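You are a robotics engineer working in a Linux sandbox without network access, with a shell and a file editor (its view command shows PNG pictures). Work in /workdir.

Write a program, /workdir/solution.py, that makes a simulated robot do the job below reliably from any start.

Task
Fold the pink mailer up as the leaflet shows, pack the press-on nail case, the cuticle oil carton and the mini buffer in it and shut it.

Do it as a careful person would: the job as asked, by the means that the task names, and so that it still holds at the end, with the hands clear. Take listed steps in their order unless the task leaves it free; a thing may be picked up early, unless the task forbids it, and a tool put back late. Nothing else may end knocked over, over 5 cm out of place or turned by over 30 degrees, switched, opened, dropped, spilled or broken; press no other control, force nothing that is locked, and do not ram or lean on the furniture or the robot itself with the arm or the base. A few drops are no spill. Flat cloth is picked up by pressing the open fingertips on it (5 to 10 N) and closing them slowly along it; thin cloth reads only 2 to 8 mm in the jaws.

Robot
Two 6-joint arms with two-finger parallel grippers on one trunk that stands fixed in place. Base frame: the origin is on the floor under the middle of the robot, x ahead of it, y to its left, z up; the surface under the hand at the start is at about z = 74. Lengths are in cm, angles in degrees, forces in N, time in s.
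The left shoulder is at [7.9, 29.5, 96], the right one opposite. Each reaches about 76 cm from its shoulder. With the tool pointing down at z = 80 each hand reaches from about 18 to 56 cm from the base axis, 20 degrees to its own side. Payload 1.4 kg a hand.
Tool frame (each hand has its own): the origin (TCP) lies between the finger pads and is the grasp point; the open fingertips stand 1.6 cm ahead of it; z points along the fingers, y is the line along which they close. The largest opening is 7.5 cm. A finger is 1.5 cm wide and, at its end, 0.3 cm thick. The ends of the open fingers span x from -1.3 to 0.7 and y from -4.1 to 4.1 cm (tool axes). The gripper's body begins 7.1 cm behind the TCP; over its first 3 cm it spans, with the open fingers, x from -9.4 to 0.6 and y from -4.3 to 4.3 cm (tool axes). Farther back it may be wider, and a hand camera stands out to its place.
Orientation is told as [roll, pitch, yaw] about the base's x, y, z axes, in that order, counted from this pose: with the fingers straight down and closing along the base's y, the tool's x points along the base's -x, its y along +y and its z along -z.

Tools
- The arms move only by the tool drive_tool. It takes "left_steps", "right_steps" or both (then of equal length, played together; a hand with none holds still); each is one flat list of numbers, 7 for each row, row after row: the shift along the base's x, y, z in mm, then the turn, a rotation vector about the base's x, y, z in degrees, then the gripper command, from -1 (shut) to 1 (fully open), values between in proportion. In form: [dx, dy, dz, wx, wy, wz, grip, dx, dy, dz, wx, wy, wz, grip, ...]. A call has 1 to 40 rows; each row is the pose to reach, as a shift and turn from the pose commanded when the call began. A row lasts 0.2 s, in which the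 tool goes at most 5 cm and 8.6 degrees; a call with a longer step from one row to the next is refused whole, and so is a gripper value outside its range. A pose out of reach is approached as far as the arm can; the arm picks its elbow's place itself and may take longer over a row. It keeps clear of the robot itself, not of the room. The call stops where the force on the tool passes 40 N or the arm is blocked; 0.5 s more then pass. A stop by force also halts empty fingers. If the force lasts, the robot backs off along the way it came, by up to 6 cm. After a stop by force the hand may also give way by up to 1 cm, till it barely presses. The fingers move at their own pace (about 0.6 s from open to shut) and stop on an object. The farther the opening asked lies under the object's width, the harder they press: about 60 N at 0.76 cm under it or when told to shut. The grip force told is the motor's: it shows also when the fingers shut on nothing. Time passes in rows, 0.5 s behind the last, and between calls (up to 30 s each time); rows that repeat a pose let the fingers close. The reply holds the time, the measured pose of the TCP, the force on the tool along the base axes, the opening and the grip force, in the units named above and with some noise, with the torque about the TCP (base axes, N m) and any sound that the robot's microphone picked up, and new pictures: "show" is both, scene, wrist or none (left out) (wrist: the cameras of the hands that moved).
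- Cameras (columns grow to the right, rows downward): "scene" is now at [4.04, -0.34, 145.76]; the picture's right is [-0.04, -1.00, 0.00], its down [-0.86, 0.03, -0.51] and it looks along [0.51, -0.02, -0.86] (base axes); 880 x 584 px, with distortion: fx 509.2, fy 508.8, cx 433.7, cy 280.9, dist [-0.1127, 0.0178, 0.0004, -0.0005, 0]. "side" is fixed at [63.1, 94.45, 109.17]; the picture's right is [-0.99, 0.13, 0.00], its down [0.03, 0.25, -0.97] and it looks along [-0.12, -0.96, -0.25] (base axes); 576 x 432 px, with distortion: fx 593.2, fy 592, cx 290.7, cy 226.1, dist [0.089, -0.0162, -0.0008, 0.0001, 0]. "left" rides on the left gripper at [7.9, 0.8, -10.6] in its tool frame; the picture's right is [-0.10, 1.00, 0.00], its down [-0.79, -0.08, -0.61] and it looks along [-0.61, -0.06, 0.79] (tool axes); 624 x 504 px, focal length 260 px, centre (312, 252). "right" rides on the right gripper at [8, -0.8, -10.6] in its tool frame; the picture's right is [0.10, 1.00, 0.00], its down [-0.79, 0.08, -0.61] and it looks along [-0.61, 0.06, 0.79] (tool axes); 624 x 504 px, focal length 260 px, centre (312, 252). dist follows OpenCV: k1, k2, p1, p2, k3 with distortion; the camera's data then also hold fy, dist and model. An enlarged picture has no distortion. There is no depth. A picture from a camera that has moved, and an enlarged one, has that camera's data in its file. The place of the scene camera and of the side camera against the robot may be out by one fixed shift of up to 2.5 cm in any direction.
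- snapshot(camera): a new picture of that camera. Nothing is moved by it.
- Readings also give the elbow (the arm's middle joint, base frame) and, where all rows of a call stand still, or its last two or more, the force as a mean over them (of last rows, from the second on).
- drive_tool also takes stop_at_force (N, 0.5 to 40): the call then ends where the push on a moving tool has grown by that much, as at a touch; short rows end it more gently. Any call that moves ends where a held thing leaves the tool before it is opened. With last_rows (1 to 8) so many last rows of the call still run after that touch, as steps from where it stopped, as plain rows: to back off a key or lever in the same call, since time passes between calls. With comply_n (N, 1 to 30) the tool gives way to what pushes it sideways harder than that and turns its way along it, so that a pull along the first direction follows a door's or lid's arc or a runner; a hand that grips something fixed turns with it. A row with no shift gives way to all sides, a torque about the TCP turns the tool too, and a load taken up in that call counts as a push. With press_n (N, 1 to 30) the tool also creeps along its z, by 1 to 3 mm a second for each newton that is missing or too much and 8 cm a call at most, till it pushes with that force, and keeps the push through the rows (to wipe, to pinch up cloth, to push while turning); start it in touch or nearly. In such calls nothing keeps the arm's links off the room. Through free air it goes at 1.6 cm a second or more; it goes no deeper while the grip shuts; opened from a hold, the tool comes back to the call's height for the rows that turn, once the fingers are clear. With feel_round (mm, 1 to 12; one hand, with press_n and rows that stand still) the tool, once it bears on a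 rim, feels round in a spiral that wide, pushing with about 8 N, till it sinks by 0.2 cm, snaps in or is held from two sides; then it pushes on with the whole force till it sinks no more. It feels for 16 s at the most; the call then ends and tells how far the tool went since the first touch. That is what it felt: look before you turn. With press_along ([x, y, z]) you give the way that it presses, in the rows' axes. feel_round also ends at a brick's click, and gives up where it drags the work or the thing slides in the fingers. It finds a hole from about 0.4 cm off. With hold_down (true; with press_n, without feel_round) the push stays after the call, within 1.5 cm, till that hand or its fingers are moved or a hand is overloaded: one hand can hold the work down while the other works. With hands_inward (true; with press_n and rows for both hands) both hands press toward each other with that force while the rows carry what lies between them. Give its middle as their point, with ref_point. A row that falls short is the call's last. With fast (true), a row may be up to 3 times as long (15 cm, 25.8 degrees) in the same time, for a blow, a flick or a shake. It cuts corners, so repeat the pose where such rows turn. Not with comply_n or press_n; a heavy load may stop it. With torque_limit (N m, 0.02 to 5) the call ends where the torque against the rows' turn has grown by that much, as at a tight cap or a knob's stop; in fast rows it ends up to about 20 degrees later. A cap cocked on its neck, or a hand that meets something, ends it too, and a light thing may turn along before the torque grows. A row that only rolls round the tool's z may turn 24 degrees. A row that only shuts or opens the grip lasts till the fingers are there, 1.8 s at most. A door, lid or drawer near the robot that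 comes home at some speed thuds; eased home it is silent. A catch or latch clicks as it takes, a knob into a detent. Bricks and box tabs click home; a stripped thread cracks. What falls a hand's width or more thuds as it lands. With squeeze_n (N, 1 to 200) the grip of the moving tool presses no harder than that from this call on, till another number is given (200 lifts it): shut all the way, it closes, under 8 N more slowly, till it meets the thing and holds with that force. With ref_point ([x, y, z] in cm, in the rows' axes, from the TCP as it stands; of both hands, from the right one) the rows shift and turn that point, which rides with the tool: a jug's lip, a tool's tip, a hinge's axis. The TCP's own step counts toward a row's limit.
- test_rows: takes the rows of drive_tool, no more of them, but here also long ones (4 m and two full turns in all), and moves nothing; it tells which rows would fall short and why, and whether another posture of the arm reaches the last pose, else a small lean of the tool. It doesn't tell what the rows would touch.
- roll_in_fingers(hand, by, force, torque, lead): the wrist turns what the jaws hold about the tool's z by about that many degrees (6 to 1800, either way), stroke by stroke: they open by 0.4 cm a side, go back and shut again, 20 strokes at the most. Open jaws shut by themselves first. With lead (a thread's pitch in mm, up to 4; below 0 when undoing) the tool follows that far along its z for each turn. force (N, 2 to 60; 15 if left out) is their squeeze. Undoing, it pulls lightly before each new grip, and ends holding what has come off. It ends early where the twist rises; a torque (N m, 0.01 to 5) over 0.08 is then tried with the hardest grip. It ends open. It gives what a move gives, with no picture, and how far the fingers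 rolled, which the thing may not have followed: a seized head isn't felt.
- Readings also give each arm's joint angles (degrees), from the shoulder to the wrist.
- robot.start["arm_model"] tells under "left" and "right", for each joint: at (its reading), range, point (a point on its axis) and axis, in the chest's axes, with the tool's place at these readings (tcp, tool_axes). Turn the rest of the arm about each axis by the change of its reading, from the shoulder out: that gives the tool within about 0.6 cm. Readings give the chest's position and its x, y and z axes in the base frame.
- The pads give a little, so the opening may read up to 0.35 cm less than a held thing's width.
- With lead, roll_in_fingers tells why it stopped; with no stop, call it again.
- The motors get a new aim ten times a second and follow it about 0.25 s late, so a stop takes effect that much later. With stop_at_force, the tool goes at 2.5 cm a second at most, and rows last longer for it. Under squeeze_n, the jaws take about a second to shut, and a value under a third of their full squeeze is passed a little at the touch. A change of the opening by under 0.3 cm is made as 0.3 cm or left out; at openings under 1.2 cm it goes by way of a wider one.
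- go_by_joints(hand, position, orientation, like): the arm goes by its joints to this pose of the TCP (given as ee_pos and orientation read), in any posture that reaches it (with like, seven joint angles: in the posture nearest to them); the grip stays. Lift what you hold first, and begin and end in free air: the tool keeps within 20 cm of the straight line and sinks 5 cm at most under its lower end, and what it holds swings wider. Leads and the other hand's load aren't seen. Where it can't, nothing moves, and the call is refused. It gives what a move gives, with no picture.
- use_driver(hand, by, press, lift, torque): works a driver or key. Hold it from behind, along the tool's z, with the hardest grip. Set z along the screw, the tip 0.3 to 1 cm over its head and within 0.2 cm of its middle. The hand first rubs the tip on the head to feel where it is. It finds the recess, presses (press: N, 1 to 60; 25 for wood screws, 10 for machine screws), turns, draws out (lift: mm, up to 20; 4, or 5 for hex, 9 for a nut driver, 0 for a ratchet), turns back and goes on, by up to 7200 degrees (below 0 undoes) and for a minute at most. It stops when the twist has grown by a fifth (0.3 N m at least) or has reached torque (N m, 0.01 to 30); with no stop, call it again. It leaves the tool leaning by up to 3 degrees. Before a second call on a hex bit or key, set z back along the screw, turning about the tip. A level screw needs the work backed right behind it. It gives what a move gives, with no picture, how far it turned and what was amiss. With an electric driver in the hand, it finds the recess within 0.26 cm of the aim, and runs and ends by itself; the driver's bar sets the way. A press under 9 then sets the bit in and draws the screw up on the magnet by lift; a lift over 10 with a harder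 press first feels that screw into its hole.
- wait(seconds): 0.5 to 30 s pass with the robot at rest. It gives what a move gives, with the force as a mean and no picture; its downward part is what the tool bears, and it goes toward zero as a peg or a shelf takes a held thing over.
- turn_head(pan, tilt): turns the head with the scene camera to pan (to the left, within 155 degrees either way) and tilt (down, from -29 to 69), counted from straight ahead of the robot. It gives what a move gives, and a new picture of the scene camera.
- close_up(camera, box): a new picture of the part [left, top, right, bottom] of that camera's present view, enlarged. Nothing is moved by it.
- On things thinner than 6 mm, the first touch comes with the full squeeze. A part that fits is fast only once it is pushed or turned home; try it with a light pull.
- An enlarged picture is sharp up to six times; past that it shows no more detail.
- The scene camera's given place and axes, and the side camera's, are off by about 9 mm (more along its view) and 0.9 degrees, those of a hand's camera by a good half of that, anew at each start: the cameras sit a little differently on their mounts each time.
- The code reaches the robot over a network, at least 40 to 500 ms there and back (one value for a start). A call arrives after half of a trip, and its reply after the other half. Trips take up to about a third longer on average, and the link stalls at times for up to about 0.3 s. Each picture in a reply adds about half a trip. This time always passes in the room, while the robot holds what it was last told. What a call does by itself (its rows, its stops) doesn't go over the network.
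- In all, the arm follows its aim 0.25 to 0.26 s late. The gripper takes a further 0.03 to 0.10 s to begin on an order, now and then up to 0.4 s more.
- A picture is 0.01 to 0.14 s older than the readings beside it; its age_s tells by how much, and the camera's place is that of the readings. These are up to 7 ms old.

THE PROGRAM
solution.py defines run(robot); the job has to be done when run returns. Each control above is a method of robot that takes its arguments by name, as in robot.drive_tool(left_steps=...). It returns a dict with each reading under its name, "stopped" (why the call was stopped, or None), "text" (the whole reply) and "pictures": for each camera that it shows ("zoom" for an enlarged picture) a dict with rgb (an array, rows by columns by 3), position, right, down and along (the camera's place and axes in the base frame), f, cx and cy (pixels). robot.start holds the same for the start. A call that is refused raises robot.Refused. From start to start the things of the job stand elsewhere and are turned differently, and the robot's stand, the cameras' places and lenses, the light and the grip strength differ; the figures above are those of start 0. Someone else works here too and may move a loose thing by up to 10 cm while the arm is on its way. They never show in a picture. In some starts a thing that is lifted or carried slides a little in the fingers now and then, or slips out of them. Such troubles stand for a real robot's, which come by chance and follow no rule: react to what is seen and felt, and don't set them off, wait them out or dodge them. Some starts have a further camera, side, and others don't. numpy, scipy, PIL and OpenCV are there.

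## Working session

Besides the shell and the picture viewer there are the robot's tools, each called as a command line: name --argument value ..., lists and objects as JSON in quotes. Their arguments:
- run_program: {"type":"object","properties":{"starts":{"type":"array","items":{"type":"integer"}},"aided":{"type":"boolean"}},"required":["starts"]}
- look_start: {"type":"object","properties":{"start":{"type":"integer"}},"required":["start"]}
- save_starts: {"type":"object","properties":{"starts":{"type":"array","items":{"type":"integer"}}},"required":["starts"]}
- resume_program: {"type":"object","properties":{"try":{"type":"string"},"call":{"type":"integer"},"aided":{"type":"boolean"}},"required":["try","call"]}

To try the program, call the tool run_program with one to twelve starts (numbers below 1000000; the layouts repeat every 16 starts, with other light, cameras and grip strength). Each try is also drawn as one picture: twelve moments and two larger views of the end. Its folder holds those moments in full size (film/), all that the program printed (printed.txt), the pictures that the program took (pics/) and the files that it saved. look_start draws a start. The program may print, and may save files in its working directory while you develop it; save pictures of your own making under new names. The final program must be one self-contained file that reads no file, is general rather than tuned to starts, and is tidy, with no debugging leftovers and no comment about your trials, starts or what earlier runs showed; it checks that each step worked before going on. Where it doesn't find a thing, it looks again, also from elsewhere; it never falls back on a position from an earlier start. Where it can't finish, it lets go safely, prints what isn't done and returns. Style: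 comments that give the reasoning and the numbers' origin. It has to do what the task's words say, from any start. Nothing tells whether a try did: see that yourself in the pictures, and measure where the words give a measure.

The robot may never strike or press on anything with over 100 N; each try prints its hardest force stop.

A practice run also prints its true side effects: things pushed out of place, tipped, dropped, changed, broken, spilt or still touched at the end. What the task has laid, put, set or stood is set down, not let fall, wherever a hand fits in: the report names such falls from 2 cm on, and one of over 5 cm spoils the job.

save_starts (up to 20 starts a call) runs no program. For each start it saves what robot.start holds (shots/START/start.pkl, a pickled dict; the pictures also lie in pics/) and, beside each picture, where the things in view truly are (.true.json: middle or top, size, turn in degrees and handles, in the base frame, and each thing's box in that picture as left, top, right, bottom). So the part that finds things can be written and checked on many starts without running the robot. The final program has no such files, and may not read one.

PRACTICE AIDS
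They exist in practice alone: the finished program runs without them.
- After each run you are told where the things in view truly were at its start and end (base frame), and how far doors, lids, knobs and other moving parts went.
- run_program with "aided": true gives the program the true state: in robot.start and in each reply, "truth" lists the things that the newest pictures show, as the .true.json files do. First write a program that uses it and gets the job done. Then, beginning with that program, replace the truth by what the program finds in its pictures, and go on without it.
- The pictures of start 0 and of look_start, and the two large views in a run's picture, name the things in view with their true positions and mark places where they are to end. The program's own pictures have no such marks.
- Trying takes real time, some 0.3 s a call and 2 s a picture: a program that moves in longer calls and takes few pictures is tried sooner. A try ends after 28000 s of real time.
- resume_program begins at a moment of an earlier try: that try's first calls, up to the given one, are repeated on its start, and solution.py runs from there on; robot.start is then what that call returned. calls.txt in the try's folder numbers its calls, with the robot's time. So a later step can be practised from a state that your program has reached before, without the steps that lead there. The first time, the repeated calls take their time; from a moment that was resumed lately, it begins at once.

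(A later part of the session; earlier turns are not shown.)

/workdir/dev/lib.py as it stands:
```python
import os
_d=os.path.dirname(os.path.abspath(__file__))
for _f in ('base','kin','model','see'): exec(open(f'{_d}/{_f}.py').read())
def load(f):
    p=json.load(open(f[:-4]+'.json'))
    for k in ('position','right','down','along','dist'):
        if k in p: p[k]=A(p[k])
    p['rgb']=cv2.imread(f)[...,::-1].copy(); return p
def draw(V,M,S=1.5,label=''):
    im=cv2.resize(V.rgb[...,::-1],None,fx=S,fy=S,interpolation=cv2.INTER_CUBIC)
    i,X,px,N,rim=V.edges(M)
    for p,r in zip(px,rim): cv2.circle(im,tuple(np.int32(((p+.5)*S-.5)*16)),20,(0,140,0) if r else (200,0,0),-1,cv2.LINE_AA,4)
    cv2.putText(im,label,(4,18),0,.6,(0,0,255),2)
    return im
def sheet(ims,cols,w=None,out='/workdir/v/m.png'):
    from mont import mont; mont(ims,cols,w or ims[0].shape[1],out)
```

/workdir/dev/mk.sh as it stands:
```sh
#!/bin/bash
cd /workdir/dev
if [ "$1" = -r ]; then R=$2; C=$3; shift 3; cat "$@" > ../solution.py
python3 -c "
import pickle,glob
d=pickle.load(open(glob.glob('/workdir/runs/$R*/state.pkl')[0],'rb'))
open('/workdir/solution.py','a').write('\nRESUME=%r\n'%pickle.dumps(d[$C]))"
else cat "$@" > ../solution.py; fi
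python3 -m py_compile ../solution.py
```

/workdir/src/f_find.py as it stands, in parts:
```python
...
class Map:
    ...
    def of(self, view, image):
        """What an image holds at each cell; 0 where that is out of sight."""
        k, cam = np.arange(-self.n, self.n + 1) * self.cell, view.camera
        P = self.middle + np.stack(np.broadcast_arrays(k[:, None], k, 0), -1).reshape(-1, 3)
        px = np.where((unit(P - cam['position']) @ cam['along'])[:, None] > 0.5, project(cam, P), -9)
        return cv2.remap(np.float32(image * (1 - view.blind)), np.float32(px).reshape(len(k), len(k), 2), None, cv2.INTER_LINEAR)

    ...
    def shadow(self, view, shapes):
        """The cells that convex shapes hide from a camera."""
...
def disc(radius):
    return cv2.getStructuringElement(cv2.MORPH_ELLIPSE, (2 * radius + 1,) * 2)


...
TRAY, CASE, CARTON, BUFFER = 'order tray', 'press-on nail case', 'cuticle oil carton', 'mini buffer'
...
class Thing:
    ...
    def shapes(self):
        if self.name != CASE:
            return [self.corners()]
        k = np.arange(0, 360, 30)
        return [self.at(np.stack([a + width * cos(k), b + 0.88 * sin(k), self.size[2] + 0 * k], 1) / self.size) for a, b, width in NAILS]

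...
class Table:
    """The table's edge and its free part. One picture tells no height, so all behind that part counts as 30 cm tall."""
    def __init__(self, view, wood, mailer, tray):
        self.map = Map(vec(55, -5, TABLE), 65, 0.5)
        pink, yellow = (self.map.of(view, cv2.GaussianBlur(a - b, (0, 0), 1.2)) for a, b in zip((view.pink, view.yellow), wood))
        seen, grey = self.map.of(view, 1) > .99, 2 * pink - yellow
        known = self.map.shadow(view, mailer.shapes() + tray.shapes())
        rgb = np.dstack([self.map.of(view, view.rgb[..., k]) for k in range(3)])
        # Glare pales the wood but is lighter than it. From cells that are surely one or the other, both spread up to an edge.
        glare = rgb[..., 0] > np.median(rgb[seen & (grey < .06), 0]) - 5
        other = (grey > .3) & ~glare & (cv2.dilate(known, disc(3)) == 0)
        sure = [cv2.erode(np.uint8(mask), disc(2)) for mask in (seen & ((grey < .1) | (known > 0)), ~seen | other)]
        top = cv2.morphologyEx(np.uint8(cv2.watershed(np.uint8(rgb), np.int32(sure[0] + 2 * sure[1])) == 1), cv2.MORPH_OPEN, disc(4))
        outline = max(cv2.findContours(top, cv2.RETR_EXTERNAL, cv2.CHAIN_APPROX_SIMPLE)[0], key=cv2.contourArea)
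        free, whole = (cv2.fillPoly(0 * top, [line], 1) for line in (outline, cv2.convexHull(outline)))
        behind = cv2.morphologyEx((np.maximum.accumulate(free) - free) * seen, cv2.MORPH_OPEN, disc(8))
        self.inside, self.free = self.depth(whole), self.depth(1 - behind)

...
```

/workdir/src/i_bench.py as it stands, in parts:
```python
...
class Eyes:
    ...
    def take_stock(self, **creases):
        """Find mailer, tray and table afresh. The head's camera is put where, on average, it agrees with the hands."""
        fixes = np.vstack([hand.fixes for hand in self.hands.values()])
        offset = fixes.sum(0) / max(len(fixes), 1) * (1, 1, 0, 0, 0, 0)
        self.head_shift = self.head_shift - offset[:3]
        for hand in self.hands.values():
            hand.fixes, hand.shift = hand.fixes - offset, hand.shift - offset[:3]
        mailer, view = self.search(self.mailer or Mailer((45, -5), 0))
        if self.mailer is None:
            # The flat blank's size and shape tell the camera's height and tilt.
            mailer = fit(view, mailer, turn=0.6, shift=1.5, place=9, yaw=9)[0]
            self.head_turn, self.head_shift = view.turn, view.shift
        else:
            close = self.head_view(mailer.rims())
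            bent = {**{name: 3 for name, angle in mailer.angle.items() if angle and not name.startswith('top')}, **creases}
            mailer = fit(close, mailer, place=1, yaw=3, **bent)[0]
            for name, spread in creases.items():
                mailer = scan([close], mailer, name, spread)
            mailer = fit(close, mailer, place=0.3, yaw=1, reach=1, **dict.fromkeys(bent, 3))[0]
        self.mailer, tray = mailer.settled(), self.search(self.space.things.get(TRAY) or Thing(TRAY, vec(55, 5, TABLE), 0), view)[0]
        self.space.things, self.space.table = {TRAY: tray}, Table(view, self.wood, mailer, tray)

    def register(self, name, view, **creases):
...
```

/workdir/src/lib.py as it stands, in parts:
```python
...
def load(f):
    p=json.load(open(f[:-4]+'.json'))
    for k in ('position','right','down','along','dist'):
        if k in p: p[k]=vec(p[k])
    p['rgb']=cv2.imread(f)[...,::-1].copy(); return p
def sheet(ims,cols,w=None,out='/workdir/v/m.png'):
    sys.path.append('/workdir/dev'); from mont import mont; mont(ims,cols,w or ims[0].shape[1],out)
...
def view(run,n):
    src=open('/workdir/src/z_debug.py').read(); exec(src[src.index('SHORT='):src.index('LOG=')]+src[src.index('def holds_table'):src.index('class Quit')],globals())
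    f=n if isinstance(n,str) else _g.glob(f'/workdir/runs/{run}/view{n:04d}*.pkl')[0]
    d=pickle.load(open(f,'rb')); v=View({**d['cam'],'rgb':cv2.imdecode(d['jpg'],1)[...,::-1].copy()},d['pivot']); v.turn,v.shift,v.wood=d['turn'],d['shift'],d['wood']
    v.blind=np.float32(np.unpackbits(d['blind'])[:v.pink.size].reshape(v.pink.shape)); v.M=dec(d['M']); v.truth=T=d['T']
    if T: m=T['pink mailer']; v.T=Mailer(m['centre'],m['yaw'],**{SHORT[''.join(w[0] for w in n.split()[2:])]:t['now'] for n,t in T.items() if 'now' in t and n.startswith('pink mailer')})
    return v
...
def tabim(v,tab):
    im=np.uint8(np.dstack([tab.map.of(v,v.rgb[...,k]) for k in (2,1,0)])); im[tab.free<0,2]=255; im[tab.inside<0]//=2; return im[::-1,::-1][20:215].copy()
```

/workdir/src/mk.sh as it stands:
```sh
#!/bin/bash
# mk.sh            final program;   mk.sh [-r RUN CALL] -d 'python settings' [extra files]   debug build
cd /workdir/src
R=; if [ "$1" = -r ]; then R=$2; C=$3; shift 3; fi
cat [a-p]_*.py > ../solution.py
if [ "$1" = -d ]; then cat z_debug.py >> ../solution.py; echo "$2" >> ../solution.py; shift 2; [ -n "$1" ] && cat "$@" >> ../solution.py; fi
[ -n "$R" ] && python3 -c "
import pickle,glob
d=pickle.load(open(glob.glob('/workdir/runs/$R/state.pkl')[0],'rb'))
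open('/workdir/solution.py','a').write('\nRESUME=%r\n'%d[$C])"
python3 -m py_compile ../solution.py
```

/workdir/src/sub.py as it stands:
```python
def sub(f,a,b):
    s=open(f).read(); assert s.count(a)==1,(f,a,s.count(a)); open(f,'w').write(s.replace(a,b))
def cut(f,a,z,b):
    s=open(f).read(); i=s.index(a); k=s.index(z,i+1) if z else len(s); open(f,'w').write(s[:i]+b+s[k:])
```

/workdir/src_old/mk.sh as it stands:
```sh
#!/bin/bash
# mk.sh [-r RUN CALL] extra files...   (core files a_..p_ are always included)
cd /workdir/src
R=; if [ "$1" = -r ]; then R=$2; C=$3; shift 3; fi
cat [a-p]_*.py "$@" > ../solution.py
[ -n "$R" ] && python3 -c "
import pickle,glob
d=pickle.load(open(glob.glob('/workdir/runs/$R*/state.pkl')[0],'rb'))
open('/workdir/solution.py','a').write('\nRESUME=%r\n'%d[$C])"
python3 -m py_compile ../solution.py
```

View /workdir/v/m.png

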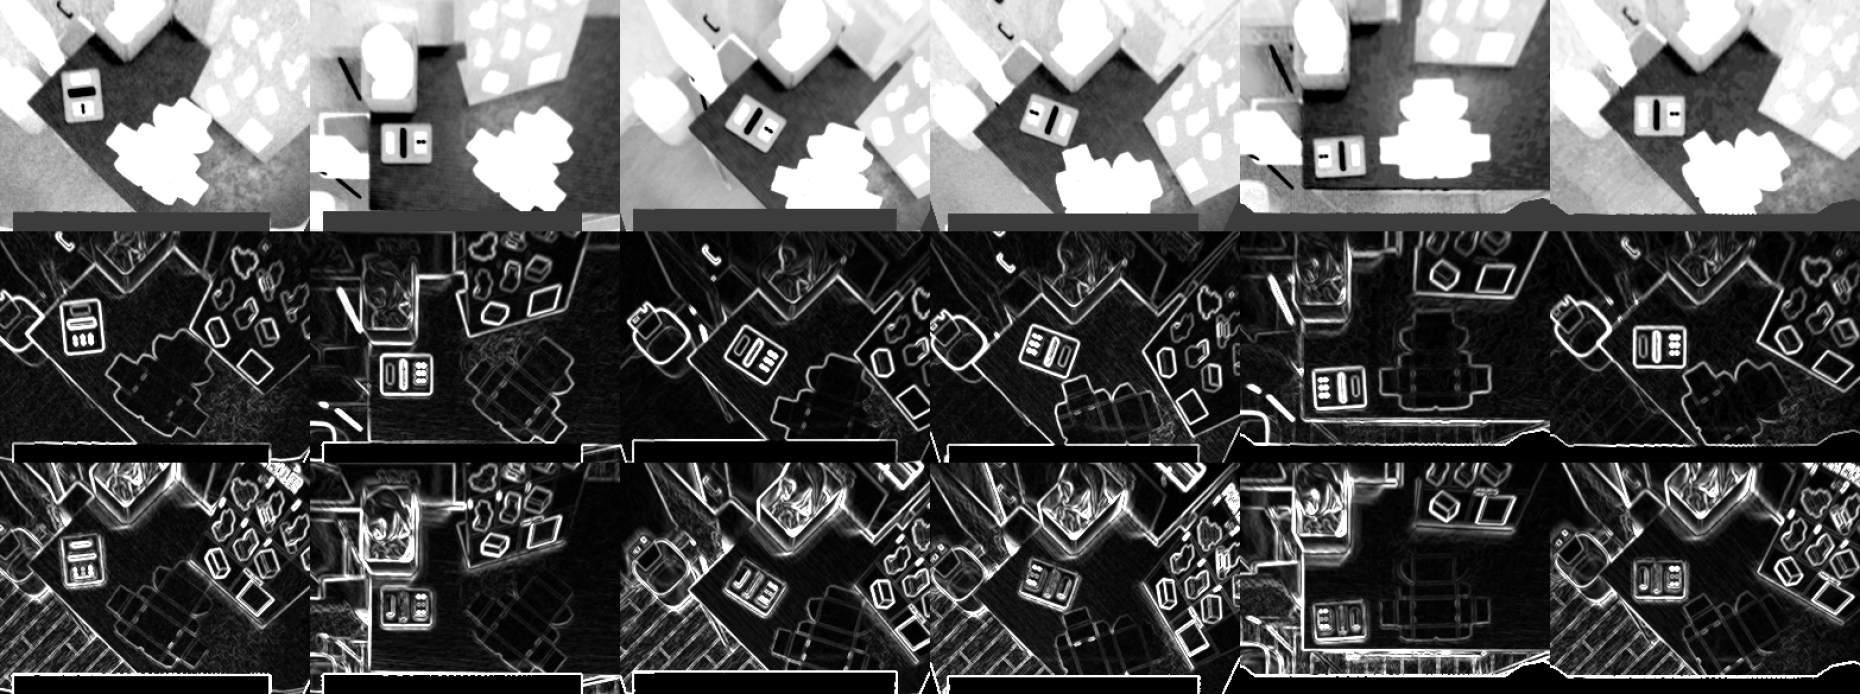

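```bash
cd /workdir/src; python3 - <<'EOF'
from sub import *
cut('f_find.py',"        pink, yellow = (self.map.of(view, cv2.G","        outline = max(","""        pink, yellow, light = (self.map.of(view, cv2.GaussianBlur(image, (0, 0), 1.2)) for image in (view.pink, view.yellow, view.light))
        seen, grey = self.map.of(view, 1) > .99, 2 * (pink - wood[0]) - (yellow - wood[1])
        # Glare and shade change the wood's colour gradually; the floor and all that stands on the table begin with a step.
        step = sum(k * cv2.morphologyEx(image, cv2.MORPH_GRADIENT, disc(1)) for k, image in ((1.5, yellow), (1, light)))
        even = seen & (step < 0.075 + 1.5 * np.median(step[seen & (grey < .06)]))
        n, patches = cv2.connectedComponents(cv2.erode(np.uint8(even), disc(2)))
        wooden = np.isin(patches, [k for k in range(1, n) if np.percentile(grey[patches == k], 25) < 0.17])
        top = cv2.dilate(np.uint8(wooden), disc(3)) | cv2.dilate(self.map.shadow(view, mailer.shapes() + tray.shapes()), disc(1))
        top = cv2.morphologyEx(cv2.morphologyEx(top, cv2.MORPH_CLOSE, disc(3)), cv2.MORPH_OPEN, disc(6))
""")
sub('i_bench.py',"        self.space.things, self.space.table = {TRAY: tray}, Table(view, self.wood, mailer, tray)\n","""        self.space.things[TRAY], self.space.table = tray, self.space.table or Table(view, self.wood, mailer, tray)
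        self.space.table.map.middle -= offset[:3]
""")
EOF
cat > t.py <<'EOF'
from lib import *
sheet([tabim(v,Table(v,v.wood,M,tray)) for s,v,M,tray in pickle.load(open('/workdir/v/surveys.pkl','rb'))],7)
EOF
python3 t.py
```

```text
(no output)
```

View /workdir/v/m.png

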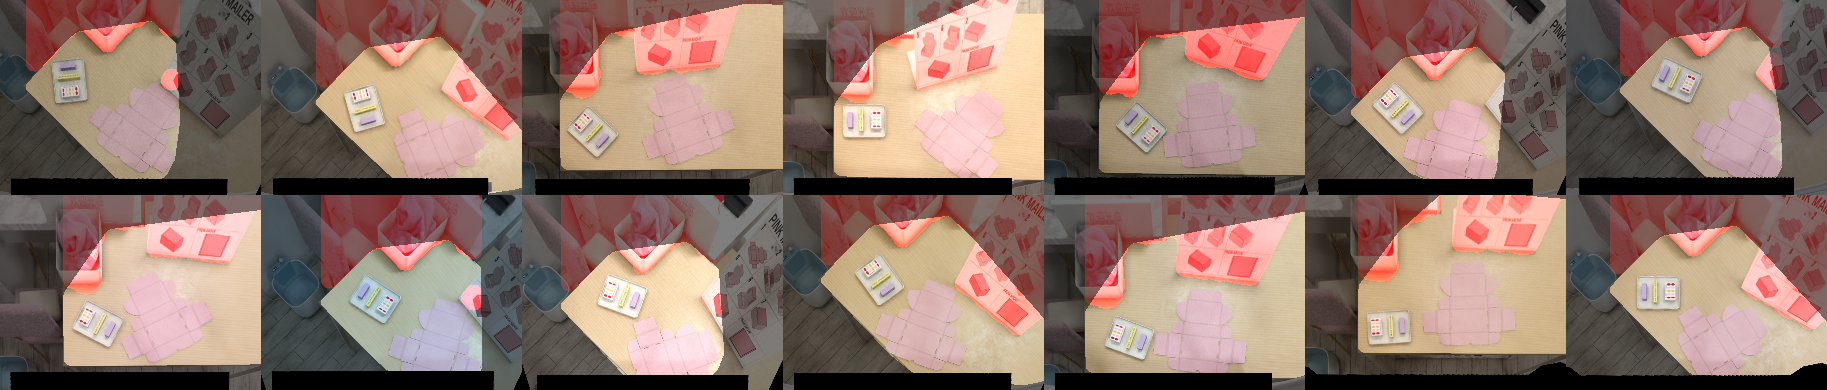

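```bash
cd /workdir; wc -l src/*; ls runs | tail -12; cat mk.sh; cat src/a_geo.py src/b_arm.py
```

```text
    97 src/a_geo.py
   115 src/b_arm.py
   166 src/c_rig.py
   131 src/d_model.py
    24 src/dry.py
   196 src/e_see.py
   141 src/f_find.py
    17 src/fmap.py
   192 src/g_plan.py
   364 src/h_ways.py
   249 src/i_bench.py
   194 src/j_fold.py
   130 src/k_pack.py
   148 src/l_job.py
    60 src/lib.py
    11 src/mk.sh
     4 src/sub.py
     2 src/t.py
     8 src/t2.py
     7 src/t3.py
     7 src/x1.py
    13 src/x2.py
   128 src/z_debug.py
  2404 total
102_start7
102_start8
103_start2
103_start3
103_start5
104_start2
105_start2
106_start2
107_start2
108_start13
108_start5
108_start9
import re
from collections import namedtuple
from contextlib import suppress
from functools import partial
from itertools import islice, product

import cv2
import numpy as np
from scipy.optimize import least_squares
from scipy.spatial.transform import Rotation

# ---------------------------------------------------------------- geometry (cm, degrees, N)

TABLE = 74.0
UP, ZERO = np.array([0.0, 0.0, 1.0]), np.zeros(3)
HANDS = ('left', 'right')
OTHER = {'left': 'right', 'right': 'left'}


def vec(*a):
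    return np.array(a[0] if len(a) == 1 else a, float)


def norm(v):
    return np.linalg.norm(v, axis=-1)


def unit(v):
    return vec(v) / (norm(v)[..., None] + 1e-12)


def dot(a, b):
    return (a * b).sum(-1)


def cos(deg):
    return np.cos(np.radians(deg))


def sin(deg):
    return np.sin(np.radians(deg))


def atan2(y, x):
    return np.degrees(np.arctan2(y, x))


def wrap(deg, period=360):
    return (deg + period / 2) % period - period / 2


def spin(w):
    """The rotation matrix of a rotation vector."""
    return Rotation.from_rotvec(w, degrees=True).as_matrix()


def rot(axis, deg):
    return spin(unit(axis) * deg)


def rotvec(R):
    return Rotation.from_matrix(R).as_rotvec(degrees=True)


def axes(z, x):
    """Tool axes with the fingers along z and the camera's side as near to x as can be."""
    z = unit(z)
    x = unit(x - z * dot(x, z)[..., None])
    return np.stack([x, np.cross(z, x), z], -1)


def box_gap(X, low, high):
    """How far points lie outside a box (below 0: inside)."""
    off = np.maximum(low - X, X - high)
    return norm(np.maximum(off, 0)) + np.minimum(off.max(-1), 0)


def project(cam, P):
    P = np.atleast_2d(P) - cam['position']
    depth = P @ cam['along']
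    x, y = P @ cam['right'] / depth, P @ cam['down'] / depth
    if 'dist' in cam:
        k1, k2, p1, p2, k3 = cam['dist']
        r = x * x + y * y
        k = 1 + k1 * r + k2 * r * r + k3 * r ** 3
        x, y = x * k + 2 * p1 * x * y + p2 * (r + 2 * x * x), y * k + p1 * (r + 2 * y * y) + 2 * p2 * x * y
    return np.stack([cam['f'] * x + cam['cx'], cam.get('fy', cam['f']) * y + cam['cy']], -1)


class Failed(Exception):
    """A step did not work; the text says which."""


class OutOfReach(Failed):
    """The robot would not take a hand as far as it was asked."""


# ---------------------------------------------------------------- the arms

# Link lengths and joint ranges as robot.start['arm_model'] gives them; the left arm mirrors the right.
MIRROR = {'right': 1, 'left': -1}
FOOT = {'right': vec(6, -30, 96), 'left': vec(6, 30, 96)}
UPPER_ARM, FOREARM, FOREARM_BEND, WRIST = 26.4, 25.22, 13.76, 7.39
TCP_FROM_WRIST = vec(4.39, 0, 16.63)
RANGES = vec([(-148, 173), (-88, 118), (2, 175), (-88, 88), (2, 178), (-118, 118)])
STIFFNESS = vec(75, 75, 78, 12, 13, 12)  # N m a radian: the joints' torque over their lag while the hand presses
TIP = 1.6
WIDE = 7.5


def arm_plane(azimuth):
    """The way out from the shoulder, and the way across the arm's plane."""
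    out = np.stack([cos(azimuth), sin(azimuth), 0 * azimuth], -1)
    return out, np.cross(UP, out)


def dipped(out, deg):
    return out * cos(deg)[..., None] - UP * sin(deg)[..., None]


def ik(hand, P, R):
    """Joint angles for TCP poses, the degrees left to the nearest limit, and shoulder, elbow and wrist joints."""
    wrist = P - R @ TCP_FROM_WRIST
    azimuth = atan2(wrist[..., 1] - FOOT[hand][1], wrist[..., 0] - FOOT[hand][0])
    out, across = arm_plane(azimuth)
    x, z = R[..., 0], R[..., 2]
    pitch = atan2(-z[..., 2], dot(z, out))
    swing = np.degrees(np.arcsin(np.clip(dot(z, across), -1, 1)))
    shoulder, knuckle = FOOT[hand] + 2 * out, wrist - WRIST * dipped(out, pitch)
    span = norm(knuckle - shoulder)

    def angle_between(a, b, opposite):
        return np.degrees(np.arccos(np.clip((a * a + b * b - opposite ** 2) / (2 * a * b), -1, 1)))
    q2 = 90 - atan2((knuckle - shoulder)[..., 2], dot(knuckle - shoulder, out)) - angle_between(UPPER_ARM, span, FOREARM)
    q3 = 180 - angle_between(UPPER_ARM, FOREARM, span) + FOREARM_BEND
    x0, m = -dipped(out, pitch - 90), MIRROR[hand]
    q = np.stack([m * azimuth, q2, q3, pitch - q2 - q3 + 90, 90 - m * swing, m * atan2(dot(np.cross(x0, x), z), dot(x0, x))], -1)
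    # A straight elbow is a limit too: a centimetre of reach left counts as 8 degrees.
    margin = np.minimum(np.minimum(q - RANGES[:, 0], RANGES[:, 1] - q).min(-1), 8 * (UPPER_ARM + FOREARM - span))
    return q, margin, (shoulder, shoulder + UPPER_ARM * dipped(out, q2 - 90), knuckle, wrist)


def fk(hand, q):
    m = MIRROR[hand]
    out, across = arm_plane(m * q[..., 0])
    forearm = q[..., 1] + q[..., 2] - 90
    pitch, swing, roll = forearm + q[..., 3], (m * (90 - q[..., 4]))[..., None], m * q[..., 5:]
    wrist = (FOOT[hand] + 2 * out + UPPER_ARM * dipped(out, q[..., 1] - 90)
             + FOREARM * dipped(out, forearm - FOREARM_BEND) + WRIST * dipped(out, pitch))
    z, x0 = dipped(out, pitch) * cos(swing) + across * sin(swing), -dipped(out, pitch - 90)
    R = axes(z, x0 * cos(roll) + np.cross(z, x0) * sin(roll))
    return wrist + R @ TCP_FROM_WRIST, R


def levers(hand, q):
    """How far the fingertips move for a turn of each joint, in metres a radian."""
    P, R = fk(hand, q[..., None, :] + 0.1 * np.eye(7, 6))
    tips = P + TIP * R[..., 2]
    return (tips[..., :6, :] - tips[..., 6:, :]) / 100 / np.radians(0.1)


def give(hand, q, push):
    """By how many degrees the joints yield when the fingertips push with a force."""
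    return np.degrees(dot(levers(hand, q), push[..., None, :]) / STIFFNESS)


def push_for(hand, q, lag):
    """The force under which the fingertips lag so far behind their aim."""
    L = levers(hand, q)
    return np.linalg.solve(100 * L.T / STIFFNESS @ L + 0.01 * np.eye(3), lag)


def hand_balls():
    """Balls that fill a hand, as the pictures show it: x, y, z, radius, and the side to which each opens."""
    # A finger is a plate that widens at 45 degrees away from the camera, toward its 'heel', and thickens to 2.4 cm.
    # Along its rim the balls lie so close that no card fits between them.
    plate = [(.4, 1.4), (.35, .6), (.25, -.35), (.15, -1.45), (0, -2.9), (-.4, -4.9),
             (-.45, 1.4), (-.95, .85), (-1.5, .2), (-2.15, -.55), (-2.85, -1.35), (-3.55, -2.3), (-4.6, -3.5), (-6.4, -4.7), (-8.6, -5.4),
             (-1.7, -2.4), (-2.6, -4.4)]
    radii = np.interp([-z for _, z in plate], (-1.6, 1.2, 5.5), (.18, .38, 1.2))
    balls = [(x, s * r, z, r, s) for (x, z), r in zip(plate, radii) for s in (-1, 1)]
    fingers = len(balls)
    balls += [(x, y, -7.5, 1.4, 0) for x in (-.7, -3.3, -5.9, -8.5) for y in (-3, -1, 1, 3)]
    balls += [(-4.4, 0, z, 3, 0) for z in (-10.5, -13, -15.5, -18)]
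    balls += [(8.5, 0, -12, 2.3, 0), (5, 0, -12.4, .9, 0), (3, 0, -12.4, .9, 0), (1, 0, -12.4, .9, 0)]
    return vec(balls), fingers


BALLS, FINGER_BALLS = hand_balls()


def body(hand, P, R, opening):
    """Middles and radii of balls that fill hand and arm, and the degrees left to the joints' limits."""
    _, margin, (shoulder, elbow, knuckle, wrist) = ik(hand, P, R)
    local = BALLS[:, :3] + (np.asarray(opening)[..., None] * BALLS[:, 4] / 2)[..., None] * vec(0, 1, 0)
    back = unit(np.cross(wrist - knuckle, np.cross(UP, wrist - FOOT[hand])))
    arm = [wrist + 5.5 * back, knuckle + 4 * back] + [knuckle + (elbow - knuckle) * k for k in np.linspace(0, 1, 6)]
    arm.append((shoulder + elbow) / 2)
    X = np.concatenate([P[..., None, :] + local @ np.swapaxes(R, -1, -2), np.stack(arm, -2)], -2)
    return X, np.r_[BALLS[:, 3], 3.4, 3.4, 4.2, 4.2, 4.4, 4.6, 5, 5.5, 5.5], margin


def fingertip(R, opening, toward):
    """From the TCP to the end of the gripping face of the finger that is farther toward a direction."""
    return R[..., 2] * TIP + R[..., 1] * (np.sign(dot(R[..., 1], toward)) * opening / 2)[..., None]


def corner_drop(R):
    """How far the lower corner of a leaning finger's 1.2 cm wide end lies under its middle."""
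    return 0.6 * np.abs(R[..., 2, 0])[..., None] * UP

cat: mk.sh: No such file or directory
```

```bash
cd /workdir; cat src/c_rig.py src/d_model.py
```

```text
# ---------------------------------------------------------------- moving

# Friction stops each joint this far short of its aim (read off aim and arrival in free moves, less a sixth).
SLACK = vec(0.28, 1.15, 0.85, 1.1, 1.0, 0.9)
# A pose to reach (None keeps the last), the force of the fingertips there, and the mailer as it then is.
Step = namedtuple('Step', 'p R jaws push mailer', defaults=(None, None, None, ZERO, None))


def in_small_steps(steps):
    """The same path with a step about every millimetre."""
    path = [steps[0]]
    for a, b in zip(steps, steps[1:]):
        turn, n = rotvec(b.R @ a.R.T), int(10 * norm(b.p - a.p)) + 1
        path += [Step(a.p + k * (b.p - a.p), spin(k * turn) @ a.R, a.jaws + k * (b.jaws - a.jaws), a.push + k * (b.push - a.push), b.mailer)
                 for k in np.arange(1, n + 1) / n]
    return path


class Hand:
    """What is known of one hand. Poses are true ones: readings put right by what its camera last saw."""

    def __init__(self, name, reading):
        self.name = name
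        self.shift, self.turn = np.zeros(3), np.eye(3)
        self.mounts, self.fixes = [], np.zeros((0, 6))
        self.read(reading)
        self.jaws = self.opening
        self.resume()

    def read(self, reading):
        turned = Rotation.from_euler('xyz', reading[self.name + '_orientation'], degrees=True).as_matrix()
        self.raw = vec(reading[self.name + '_ee_pos']), turned @ np.diag([-1.0, 1.0, -1.0])
        self.opening = reading[self.name + '_opening']
        self.force = vec(reading[self.name + '_ft_force'])

    def resume(self):
        """After a stop the robot's aim is where the hand is."""
        self.joints, self.heading, self.push = ik(self.name, *self.raw)[0], np.zeros(6), ZERO

    def check_aim(self):
        """Rows count from the last command, so an error in what that was would last. In free air it shows."""
        if norm(self.pose[0] - self.aim[0]) > 1:
            self.joints = ik(self.name, *self.raw)[0]

    @property
    def pose(self):
        return self.raw[0] + self.shift, self.turn @ self.raw[1]

    @property
    def aim(self):
        p, R = fk(self.name, self.joints)
        return p + self.shift, self.turn @ R

    def put_right(self, shift, turn):
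        self.shift, self.turn = self.shift + shift, turn @ self.turn
        self.fixes = np.vstack([self.fixes, np.r_[self.shift, rotvec(self.turn) @ self.raw[1]]])

    def expect(self, R):
        """In a new posture the best guess is the mean of the errors so far; their turn rides with the tool."""
        mean = self.fixes.sum(0) / (len(self.fixes) + 0.3)
        self.shift, self.turn = mean[:3], spin(R @ mean[3:])

    def command(self, p, R, push):
        q = ik(self.name, p - self.shift, self.turn.T @ R)[0]
        self.heading = np.clip(self.heading + (q - self.joints) / 0.15, -1, 1)
        self.joints, self.push = q, push
        return self.commanded()

    def commanded(self):
        """Each joint is led by its slack and by what it yields to the push, so that the hand keeps its pose."""
        q = self.joints + SLACK * self.heading + give(self.name, self.joints, self.push)
        # Where a wrist joint would pass its limit, the whole hand is shifted instead.
        (p, R), (_, Q) = fk(self.name, q), fk(self.name, np.r_[q[:3], np.clip(q[3:], RANGES[3:, 0] + 2, RANGES[3:, 1] - 2)])
        return p + TIP * (R - Q)[:, 2], Q


class Rig:
    """The robot's calls, and the newest readings."""

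    def __init__(self, robot):
        self.robot = robot
        self.hands = {name: Hand(name, robot.start) for name in HANDS}
        self.clicks = 0

    def call(self, name, **args):
        try:
            reply = getattr(self.robot, name)(**args)
        except self.robot.Refused as refusal:
            for hand in self.hands.values():
                hand.resume()
            raise Failed(f'the robot refused a call: {refusal}') from refusal
        for hand in self.hands.values():
            if hand.name + '_ee_pos' in reply:
                hand.read(reply)
        self.clicks += sum(line.count('click') for line in reply['text'].splitlines() if 'heard' in line)
        return reply

    def picture(self, camera):
        return self.call('snapshot', camera=camera)['pictures'][camera]

    def move(self, name, steps, stride=2.5, rest=0, **options):
        """Drive through steps, by stride cm a row at most; 3.5 N of push count as a centimetre."""
        hand = self.hands[name]
        rows = [(*hand.commanded(), 0, hand.joints, hand.push)]
        for step in steps:
            (p, R), push = hand.aim, hand.push
            shift, turn = (ZERO if step.p is None else step.p - p), (ZERO if step.R is None else rotvec(step.R @ R.T))
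            hand.jaws = hand.jaws if step.jaws is None else step.jaws
            n = int(max(norm(shift + (step.push - push) / 3.5) / stride, norm(turn) / 7) - 1e-3) + 1
            for k in np.arange(1, n + 1) / n:
                (a, Ra), (b, Rb) = rows[-1][:2], hand.command(p + shift * k, spin(turn * k) @ R, push + (step.push - push) * k)
                w = rotvec(Rb @ Ra.T)
                parts = int(max(norm(b - a) / 4.9, norm(w) / 8.5)) + 1
                rows += [(a + (b - a) * j, spin(w * j) @ Ra, hand.jaws, hand.joints, hand.push) for j in np.arange(1, parts + 1) / parts]
        rows += rows[-1:] * rest
        for first in range(0, len(rows) - 1, 40):
            p0, R0 = rows[first][:2]
            numbers = [float(v) for p, R, jaws, *_ in rows[first + 1:first + 41]
                       for v in (*(10 * (p - p0)), *rotvec(R @ R0.T), np.clip(2 * jaws / WIDE - 1, -1, 1))]
            reply = self.call('drive_tool', **{name + '_steps': numbers}, **options)
            short = re.search(r'out of reach.*?\(row (\d+): (.*?);', reply['text'])
            if reply['stopped']:
                hand.resume()
                raise Failed(f"the {name} hand stopped: {reply['stopped']}")
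            if short:
                hand.joints, hand.push = rows[first + int(short[1]) - 1][3:]
                raise OutOfReach(f'the {name} hand fell short: {short[2]}')

    def go(self, name, p=None, R=None, jaws=None, push=ZERO, **options):
        self.move(name, [Step(p, R, jaws, push)], **options)

    def follow(self, name, steps, pace=1.3, most=4.5):
        """Work along a path against a load that is only roughly known. Gives the mailer as far as it was bent.

        The aim gains a pace with each call, but in the direction that the path has where the lagging hand truly is.
        """
        hand, path = self.hands[name], in_small_steps(steps)
        P = vec([step.p for step in path])
        along = np.r_[0, np.cumsum(norm(np.diff(P, axis=0)))]
        tangents, i, lag, aside = unit(np.gradient(P, axis=0)), 0, 0.0, np.zeros(3)
        while along[-1] - along[i] > 0.25 and lag < most:
            k = min(np.searchsorted(along, along[i] + pace), len(P) - 1)
            push = path[k].push + push_for(name, hand.joints, lag * tangents[k] + aside)
            step = path[k]._replace(push=push, jaws=max(path[i].jaws, path[k].jaws))
            try:
                self.move(name, [step], stride=0.7)
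            except OutOfReach:
                lag = most
            i += np.argmin(norm(P[i:k + 25] - hand.pose[0]))
            lag += max(along[k] - along[i], 0.3) if k == len(P) - 1 else along[k] - along[i]
            aside += 0.6 * (P[i] - hand.pose[0])
            aside -= tangents[i] * (aside @ tangents[i])
            aside *= min(1, 2.5 / (norm(aside) + 1e-9))
        return path[i].mailer

    def settle(self, name, step, within=0.2, tries=2):
        """Add what the hand still lacks of a pose to its aim. More than friction explains is a touch, and is left."""
        hand = self.hands[name]
        for _ in range(tries):
            p, R = hand.pose
            error = rotvec(step.R @ R.T)
            if norm(step.p - p) > 1.3 or (norm(step.p - p) < within and norm(error) < 2.5):
                break
            self.go(name, hand.aim[0] + 0.9 * (step.p - p), spin(0.7 * error) @ hand.aim[1], push=hand.push)


# ---------------------------------------------------------------- the mailer

CARD = 0.3


def blank():
    """Panel -> (parent, a point of its crease, the way out from it, outline), measured on the flat blank.

    u runs to the right and v to the back, from the middle of the base.
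    """
    def box(u0, u1, v0, v1):
        return [(u0, v0), (u1, v0), (u1, v1), (u0, v1)]
    tuck = [(-8.17, 23.6), (8.17, 23.6), (8.17, 27.5), (6.4, 29.3), (-6.4, 29.3), (-8.17, 27.5)]
    ear = [(9.5, 6.1), (14.95, 6.1), (14.95, 10.3), (12.35, 11.75), (9.5, 11.75)]
    wing = [(8.73 + 5.27 * k, 12.4 + 5.0 * k ** 1.8) for k in np.linspace(0, 1, 6)] + [(14, 21.1), (8.73, 23)]
    inner = [(16.82, -5.6), (22.85, -5.3), (22.85, 5.3), (16.82, 5.6)]
    panels = {'base': (None, (0, 0), (1, 0), box(-9.82, 9.82, -5.9, 5.9)),
              'front': ('base', (0, -5.9), (0, -1), box(-9.48, 9.48, -12.2, -5.9)),
              'back': ('base', (0, 5.9), (0, 1), box(-9.48, 9.48, 5.9, 12.2)),
              'lid': ('back', (0, 12.2), (0, 1), box(-8.73, 8.73, 12.2, 23.6)),
              'tuck': ('lid', (0, 23.6), (0, 1), tuck)}
    for side, s in (('R', 1), ('L', -1)):
        for name, parent, crease, outline in (('fear', 'front', 9.5, [(u, -v) for u, v in ear]), ('bear', 'back', 9.5, ear),
                                              ('wing', 'lid', 8.73, wing), ('outer', 'base', 9.82, box(9.82, 16.12, -5.9, 5.9)),
                                              ('top', 'outer' + side, 16.12, box(16.12, 16.82, -5.6, 5.6)),
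                                              ('inner', 'top' + side, 16.82, inner)):
            panels[name + side] = parent, (s * crease, 0), (s, 0), [(s * u, v) for u, v in outline]
    return panels


def half_planes(outline):
    """Inward normals and offsets of a convex outline's sides."""
    P = vec(outline)
    N = unit((np.roll(P, -1, 0) - P)[:, ::-1] * (-1, 1))
    N *= np.sign(dot(P.mean(0) - P, N))[:, None]
    return N.T, dot(P, N)


PANELS = blank()
SIDES = {name: half_planes(panel[3]) for name, panel in PANELS.items()}
SIGN = {'R': 1, 'L': -1}


def springs_back_to(bend):
    """The angle at which a crease rests after it was bent this far (a line through measured pairs)."""
    return 0.62 * max(bend - 14, 0)


def bend_for(rest):
    return rest / 0.62 + 14


def crease_torque(length, bend, rest=0):
    """N cm that hold a crease of this length at an angle (from the hands' lag): elastic near its rest, then nearly even."""
    return length * (1.1 + 0.006 * bend) * min(1, (bend - rest) / (bend_for(rest) - rest))


class Mailer:
    """The middle and turn of the base, and the angle of every crease; the base's is how far it is rocked back."""

    name = 'pink mailer'

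    def __init__(self, centre, yaw, **angles):
        self.centre, self.yaw = vec(centre[0], centre[1], TABLE), yaw
        self.angle = {name: angles.get(name, 0.0) for name in PANELS}
        self.R = rot(UP, yaw)
        self.u, self.v = self.R[:, 0], self.R[:, 1]
        rocked = self.R @ rot((-1, 0, 0), self.angle['base'])
        self.frames = {'base': (rocked, self.at(0, 5.9, CARD / 2) - 5.9 * rocked[:, 1])}

    def but(self, **angles):
        return Mailer(self.centre, self.yaw, **{**self.angle, **angles})

    def settled(self):
        """A crease that seems to be open by less than can be measured lies flat."""
        return self.but(**{name: 0.0 for name, angle in self.angle.items() if abs(angle) < 7})

    def moved(self, centre, yaw):
        return Mailer(centre, yaw, **self.angle)

    def at(self, u, v, z=0.0):
        return self.centre + self.R @ vec(u, v, z)

    def local(self, p):
        return (p - self.centre) @ self.R

    def frame(self, name):
        """Turn and shift that take a panel from the flat blank to where it is."""
        if name not in self.frames:
            parent, crease, out, _ = PANELS[name]
            R, t = self.frame(parent)
            Q = R @ rot((out[1], -out[0], 0), self.angle[name])
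            self.frames[name] = Q, t + (R - Q) @ vec(*crease, 0)
        return self.frames[name]

    def on(self, name, uv, over=0.0):
        """Where points of the blank are, so far over the middle of the card."""
        R, t = self.frame(name)
        return t + vec(uv) @ R[:, :2].T + over * R[:, 2]

    def across(self, name):
        """The way from a panel's crease to its free edge, and the way that it faces."""
        R = self.frame(name)[0]
        return R @ vec(*PANELS[name][2], 0), R[:, 2]

    def crease(self, name):
        """A point of a panel's crease, the way out from it on the flat, and the way that the panel first rises."""
        parent, point, out, _ = PANELS[name]
        R = self.frame(parent)[0]
        return self.on(parent, point), R @ vec(*out, 0), R[:, 2]

    def outline(self, name):
        return self.on(name, PANELS[name][3])

    def shapes(self):
        return [self.outline(name) for name in PANELS]

    def rims(self):
        return np.concatenate([P + k * (np.roll(P, 1, 0) - P) for P in self.shapes() for k in (0, .25, .5, .75)])

    def beside(self, name, X):
        """How far points lie outside a panel's outline (below 0: inside), and how far over its middle."""
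        R, t = self.frame(name)
        L, (N, offset) = (X - t) @ R, SIDES[name]
        return (offset - L[..., :2] @ N).max(-1), L[..., 2]

    def gap(self, name, X):
        outside, over = self.beside(name, X)
        return np.hypot(np.maximum(outside, 0), over) - CARD / 2
```

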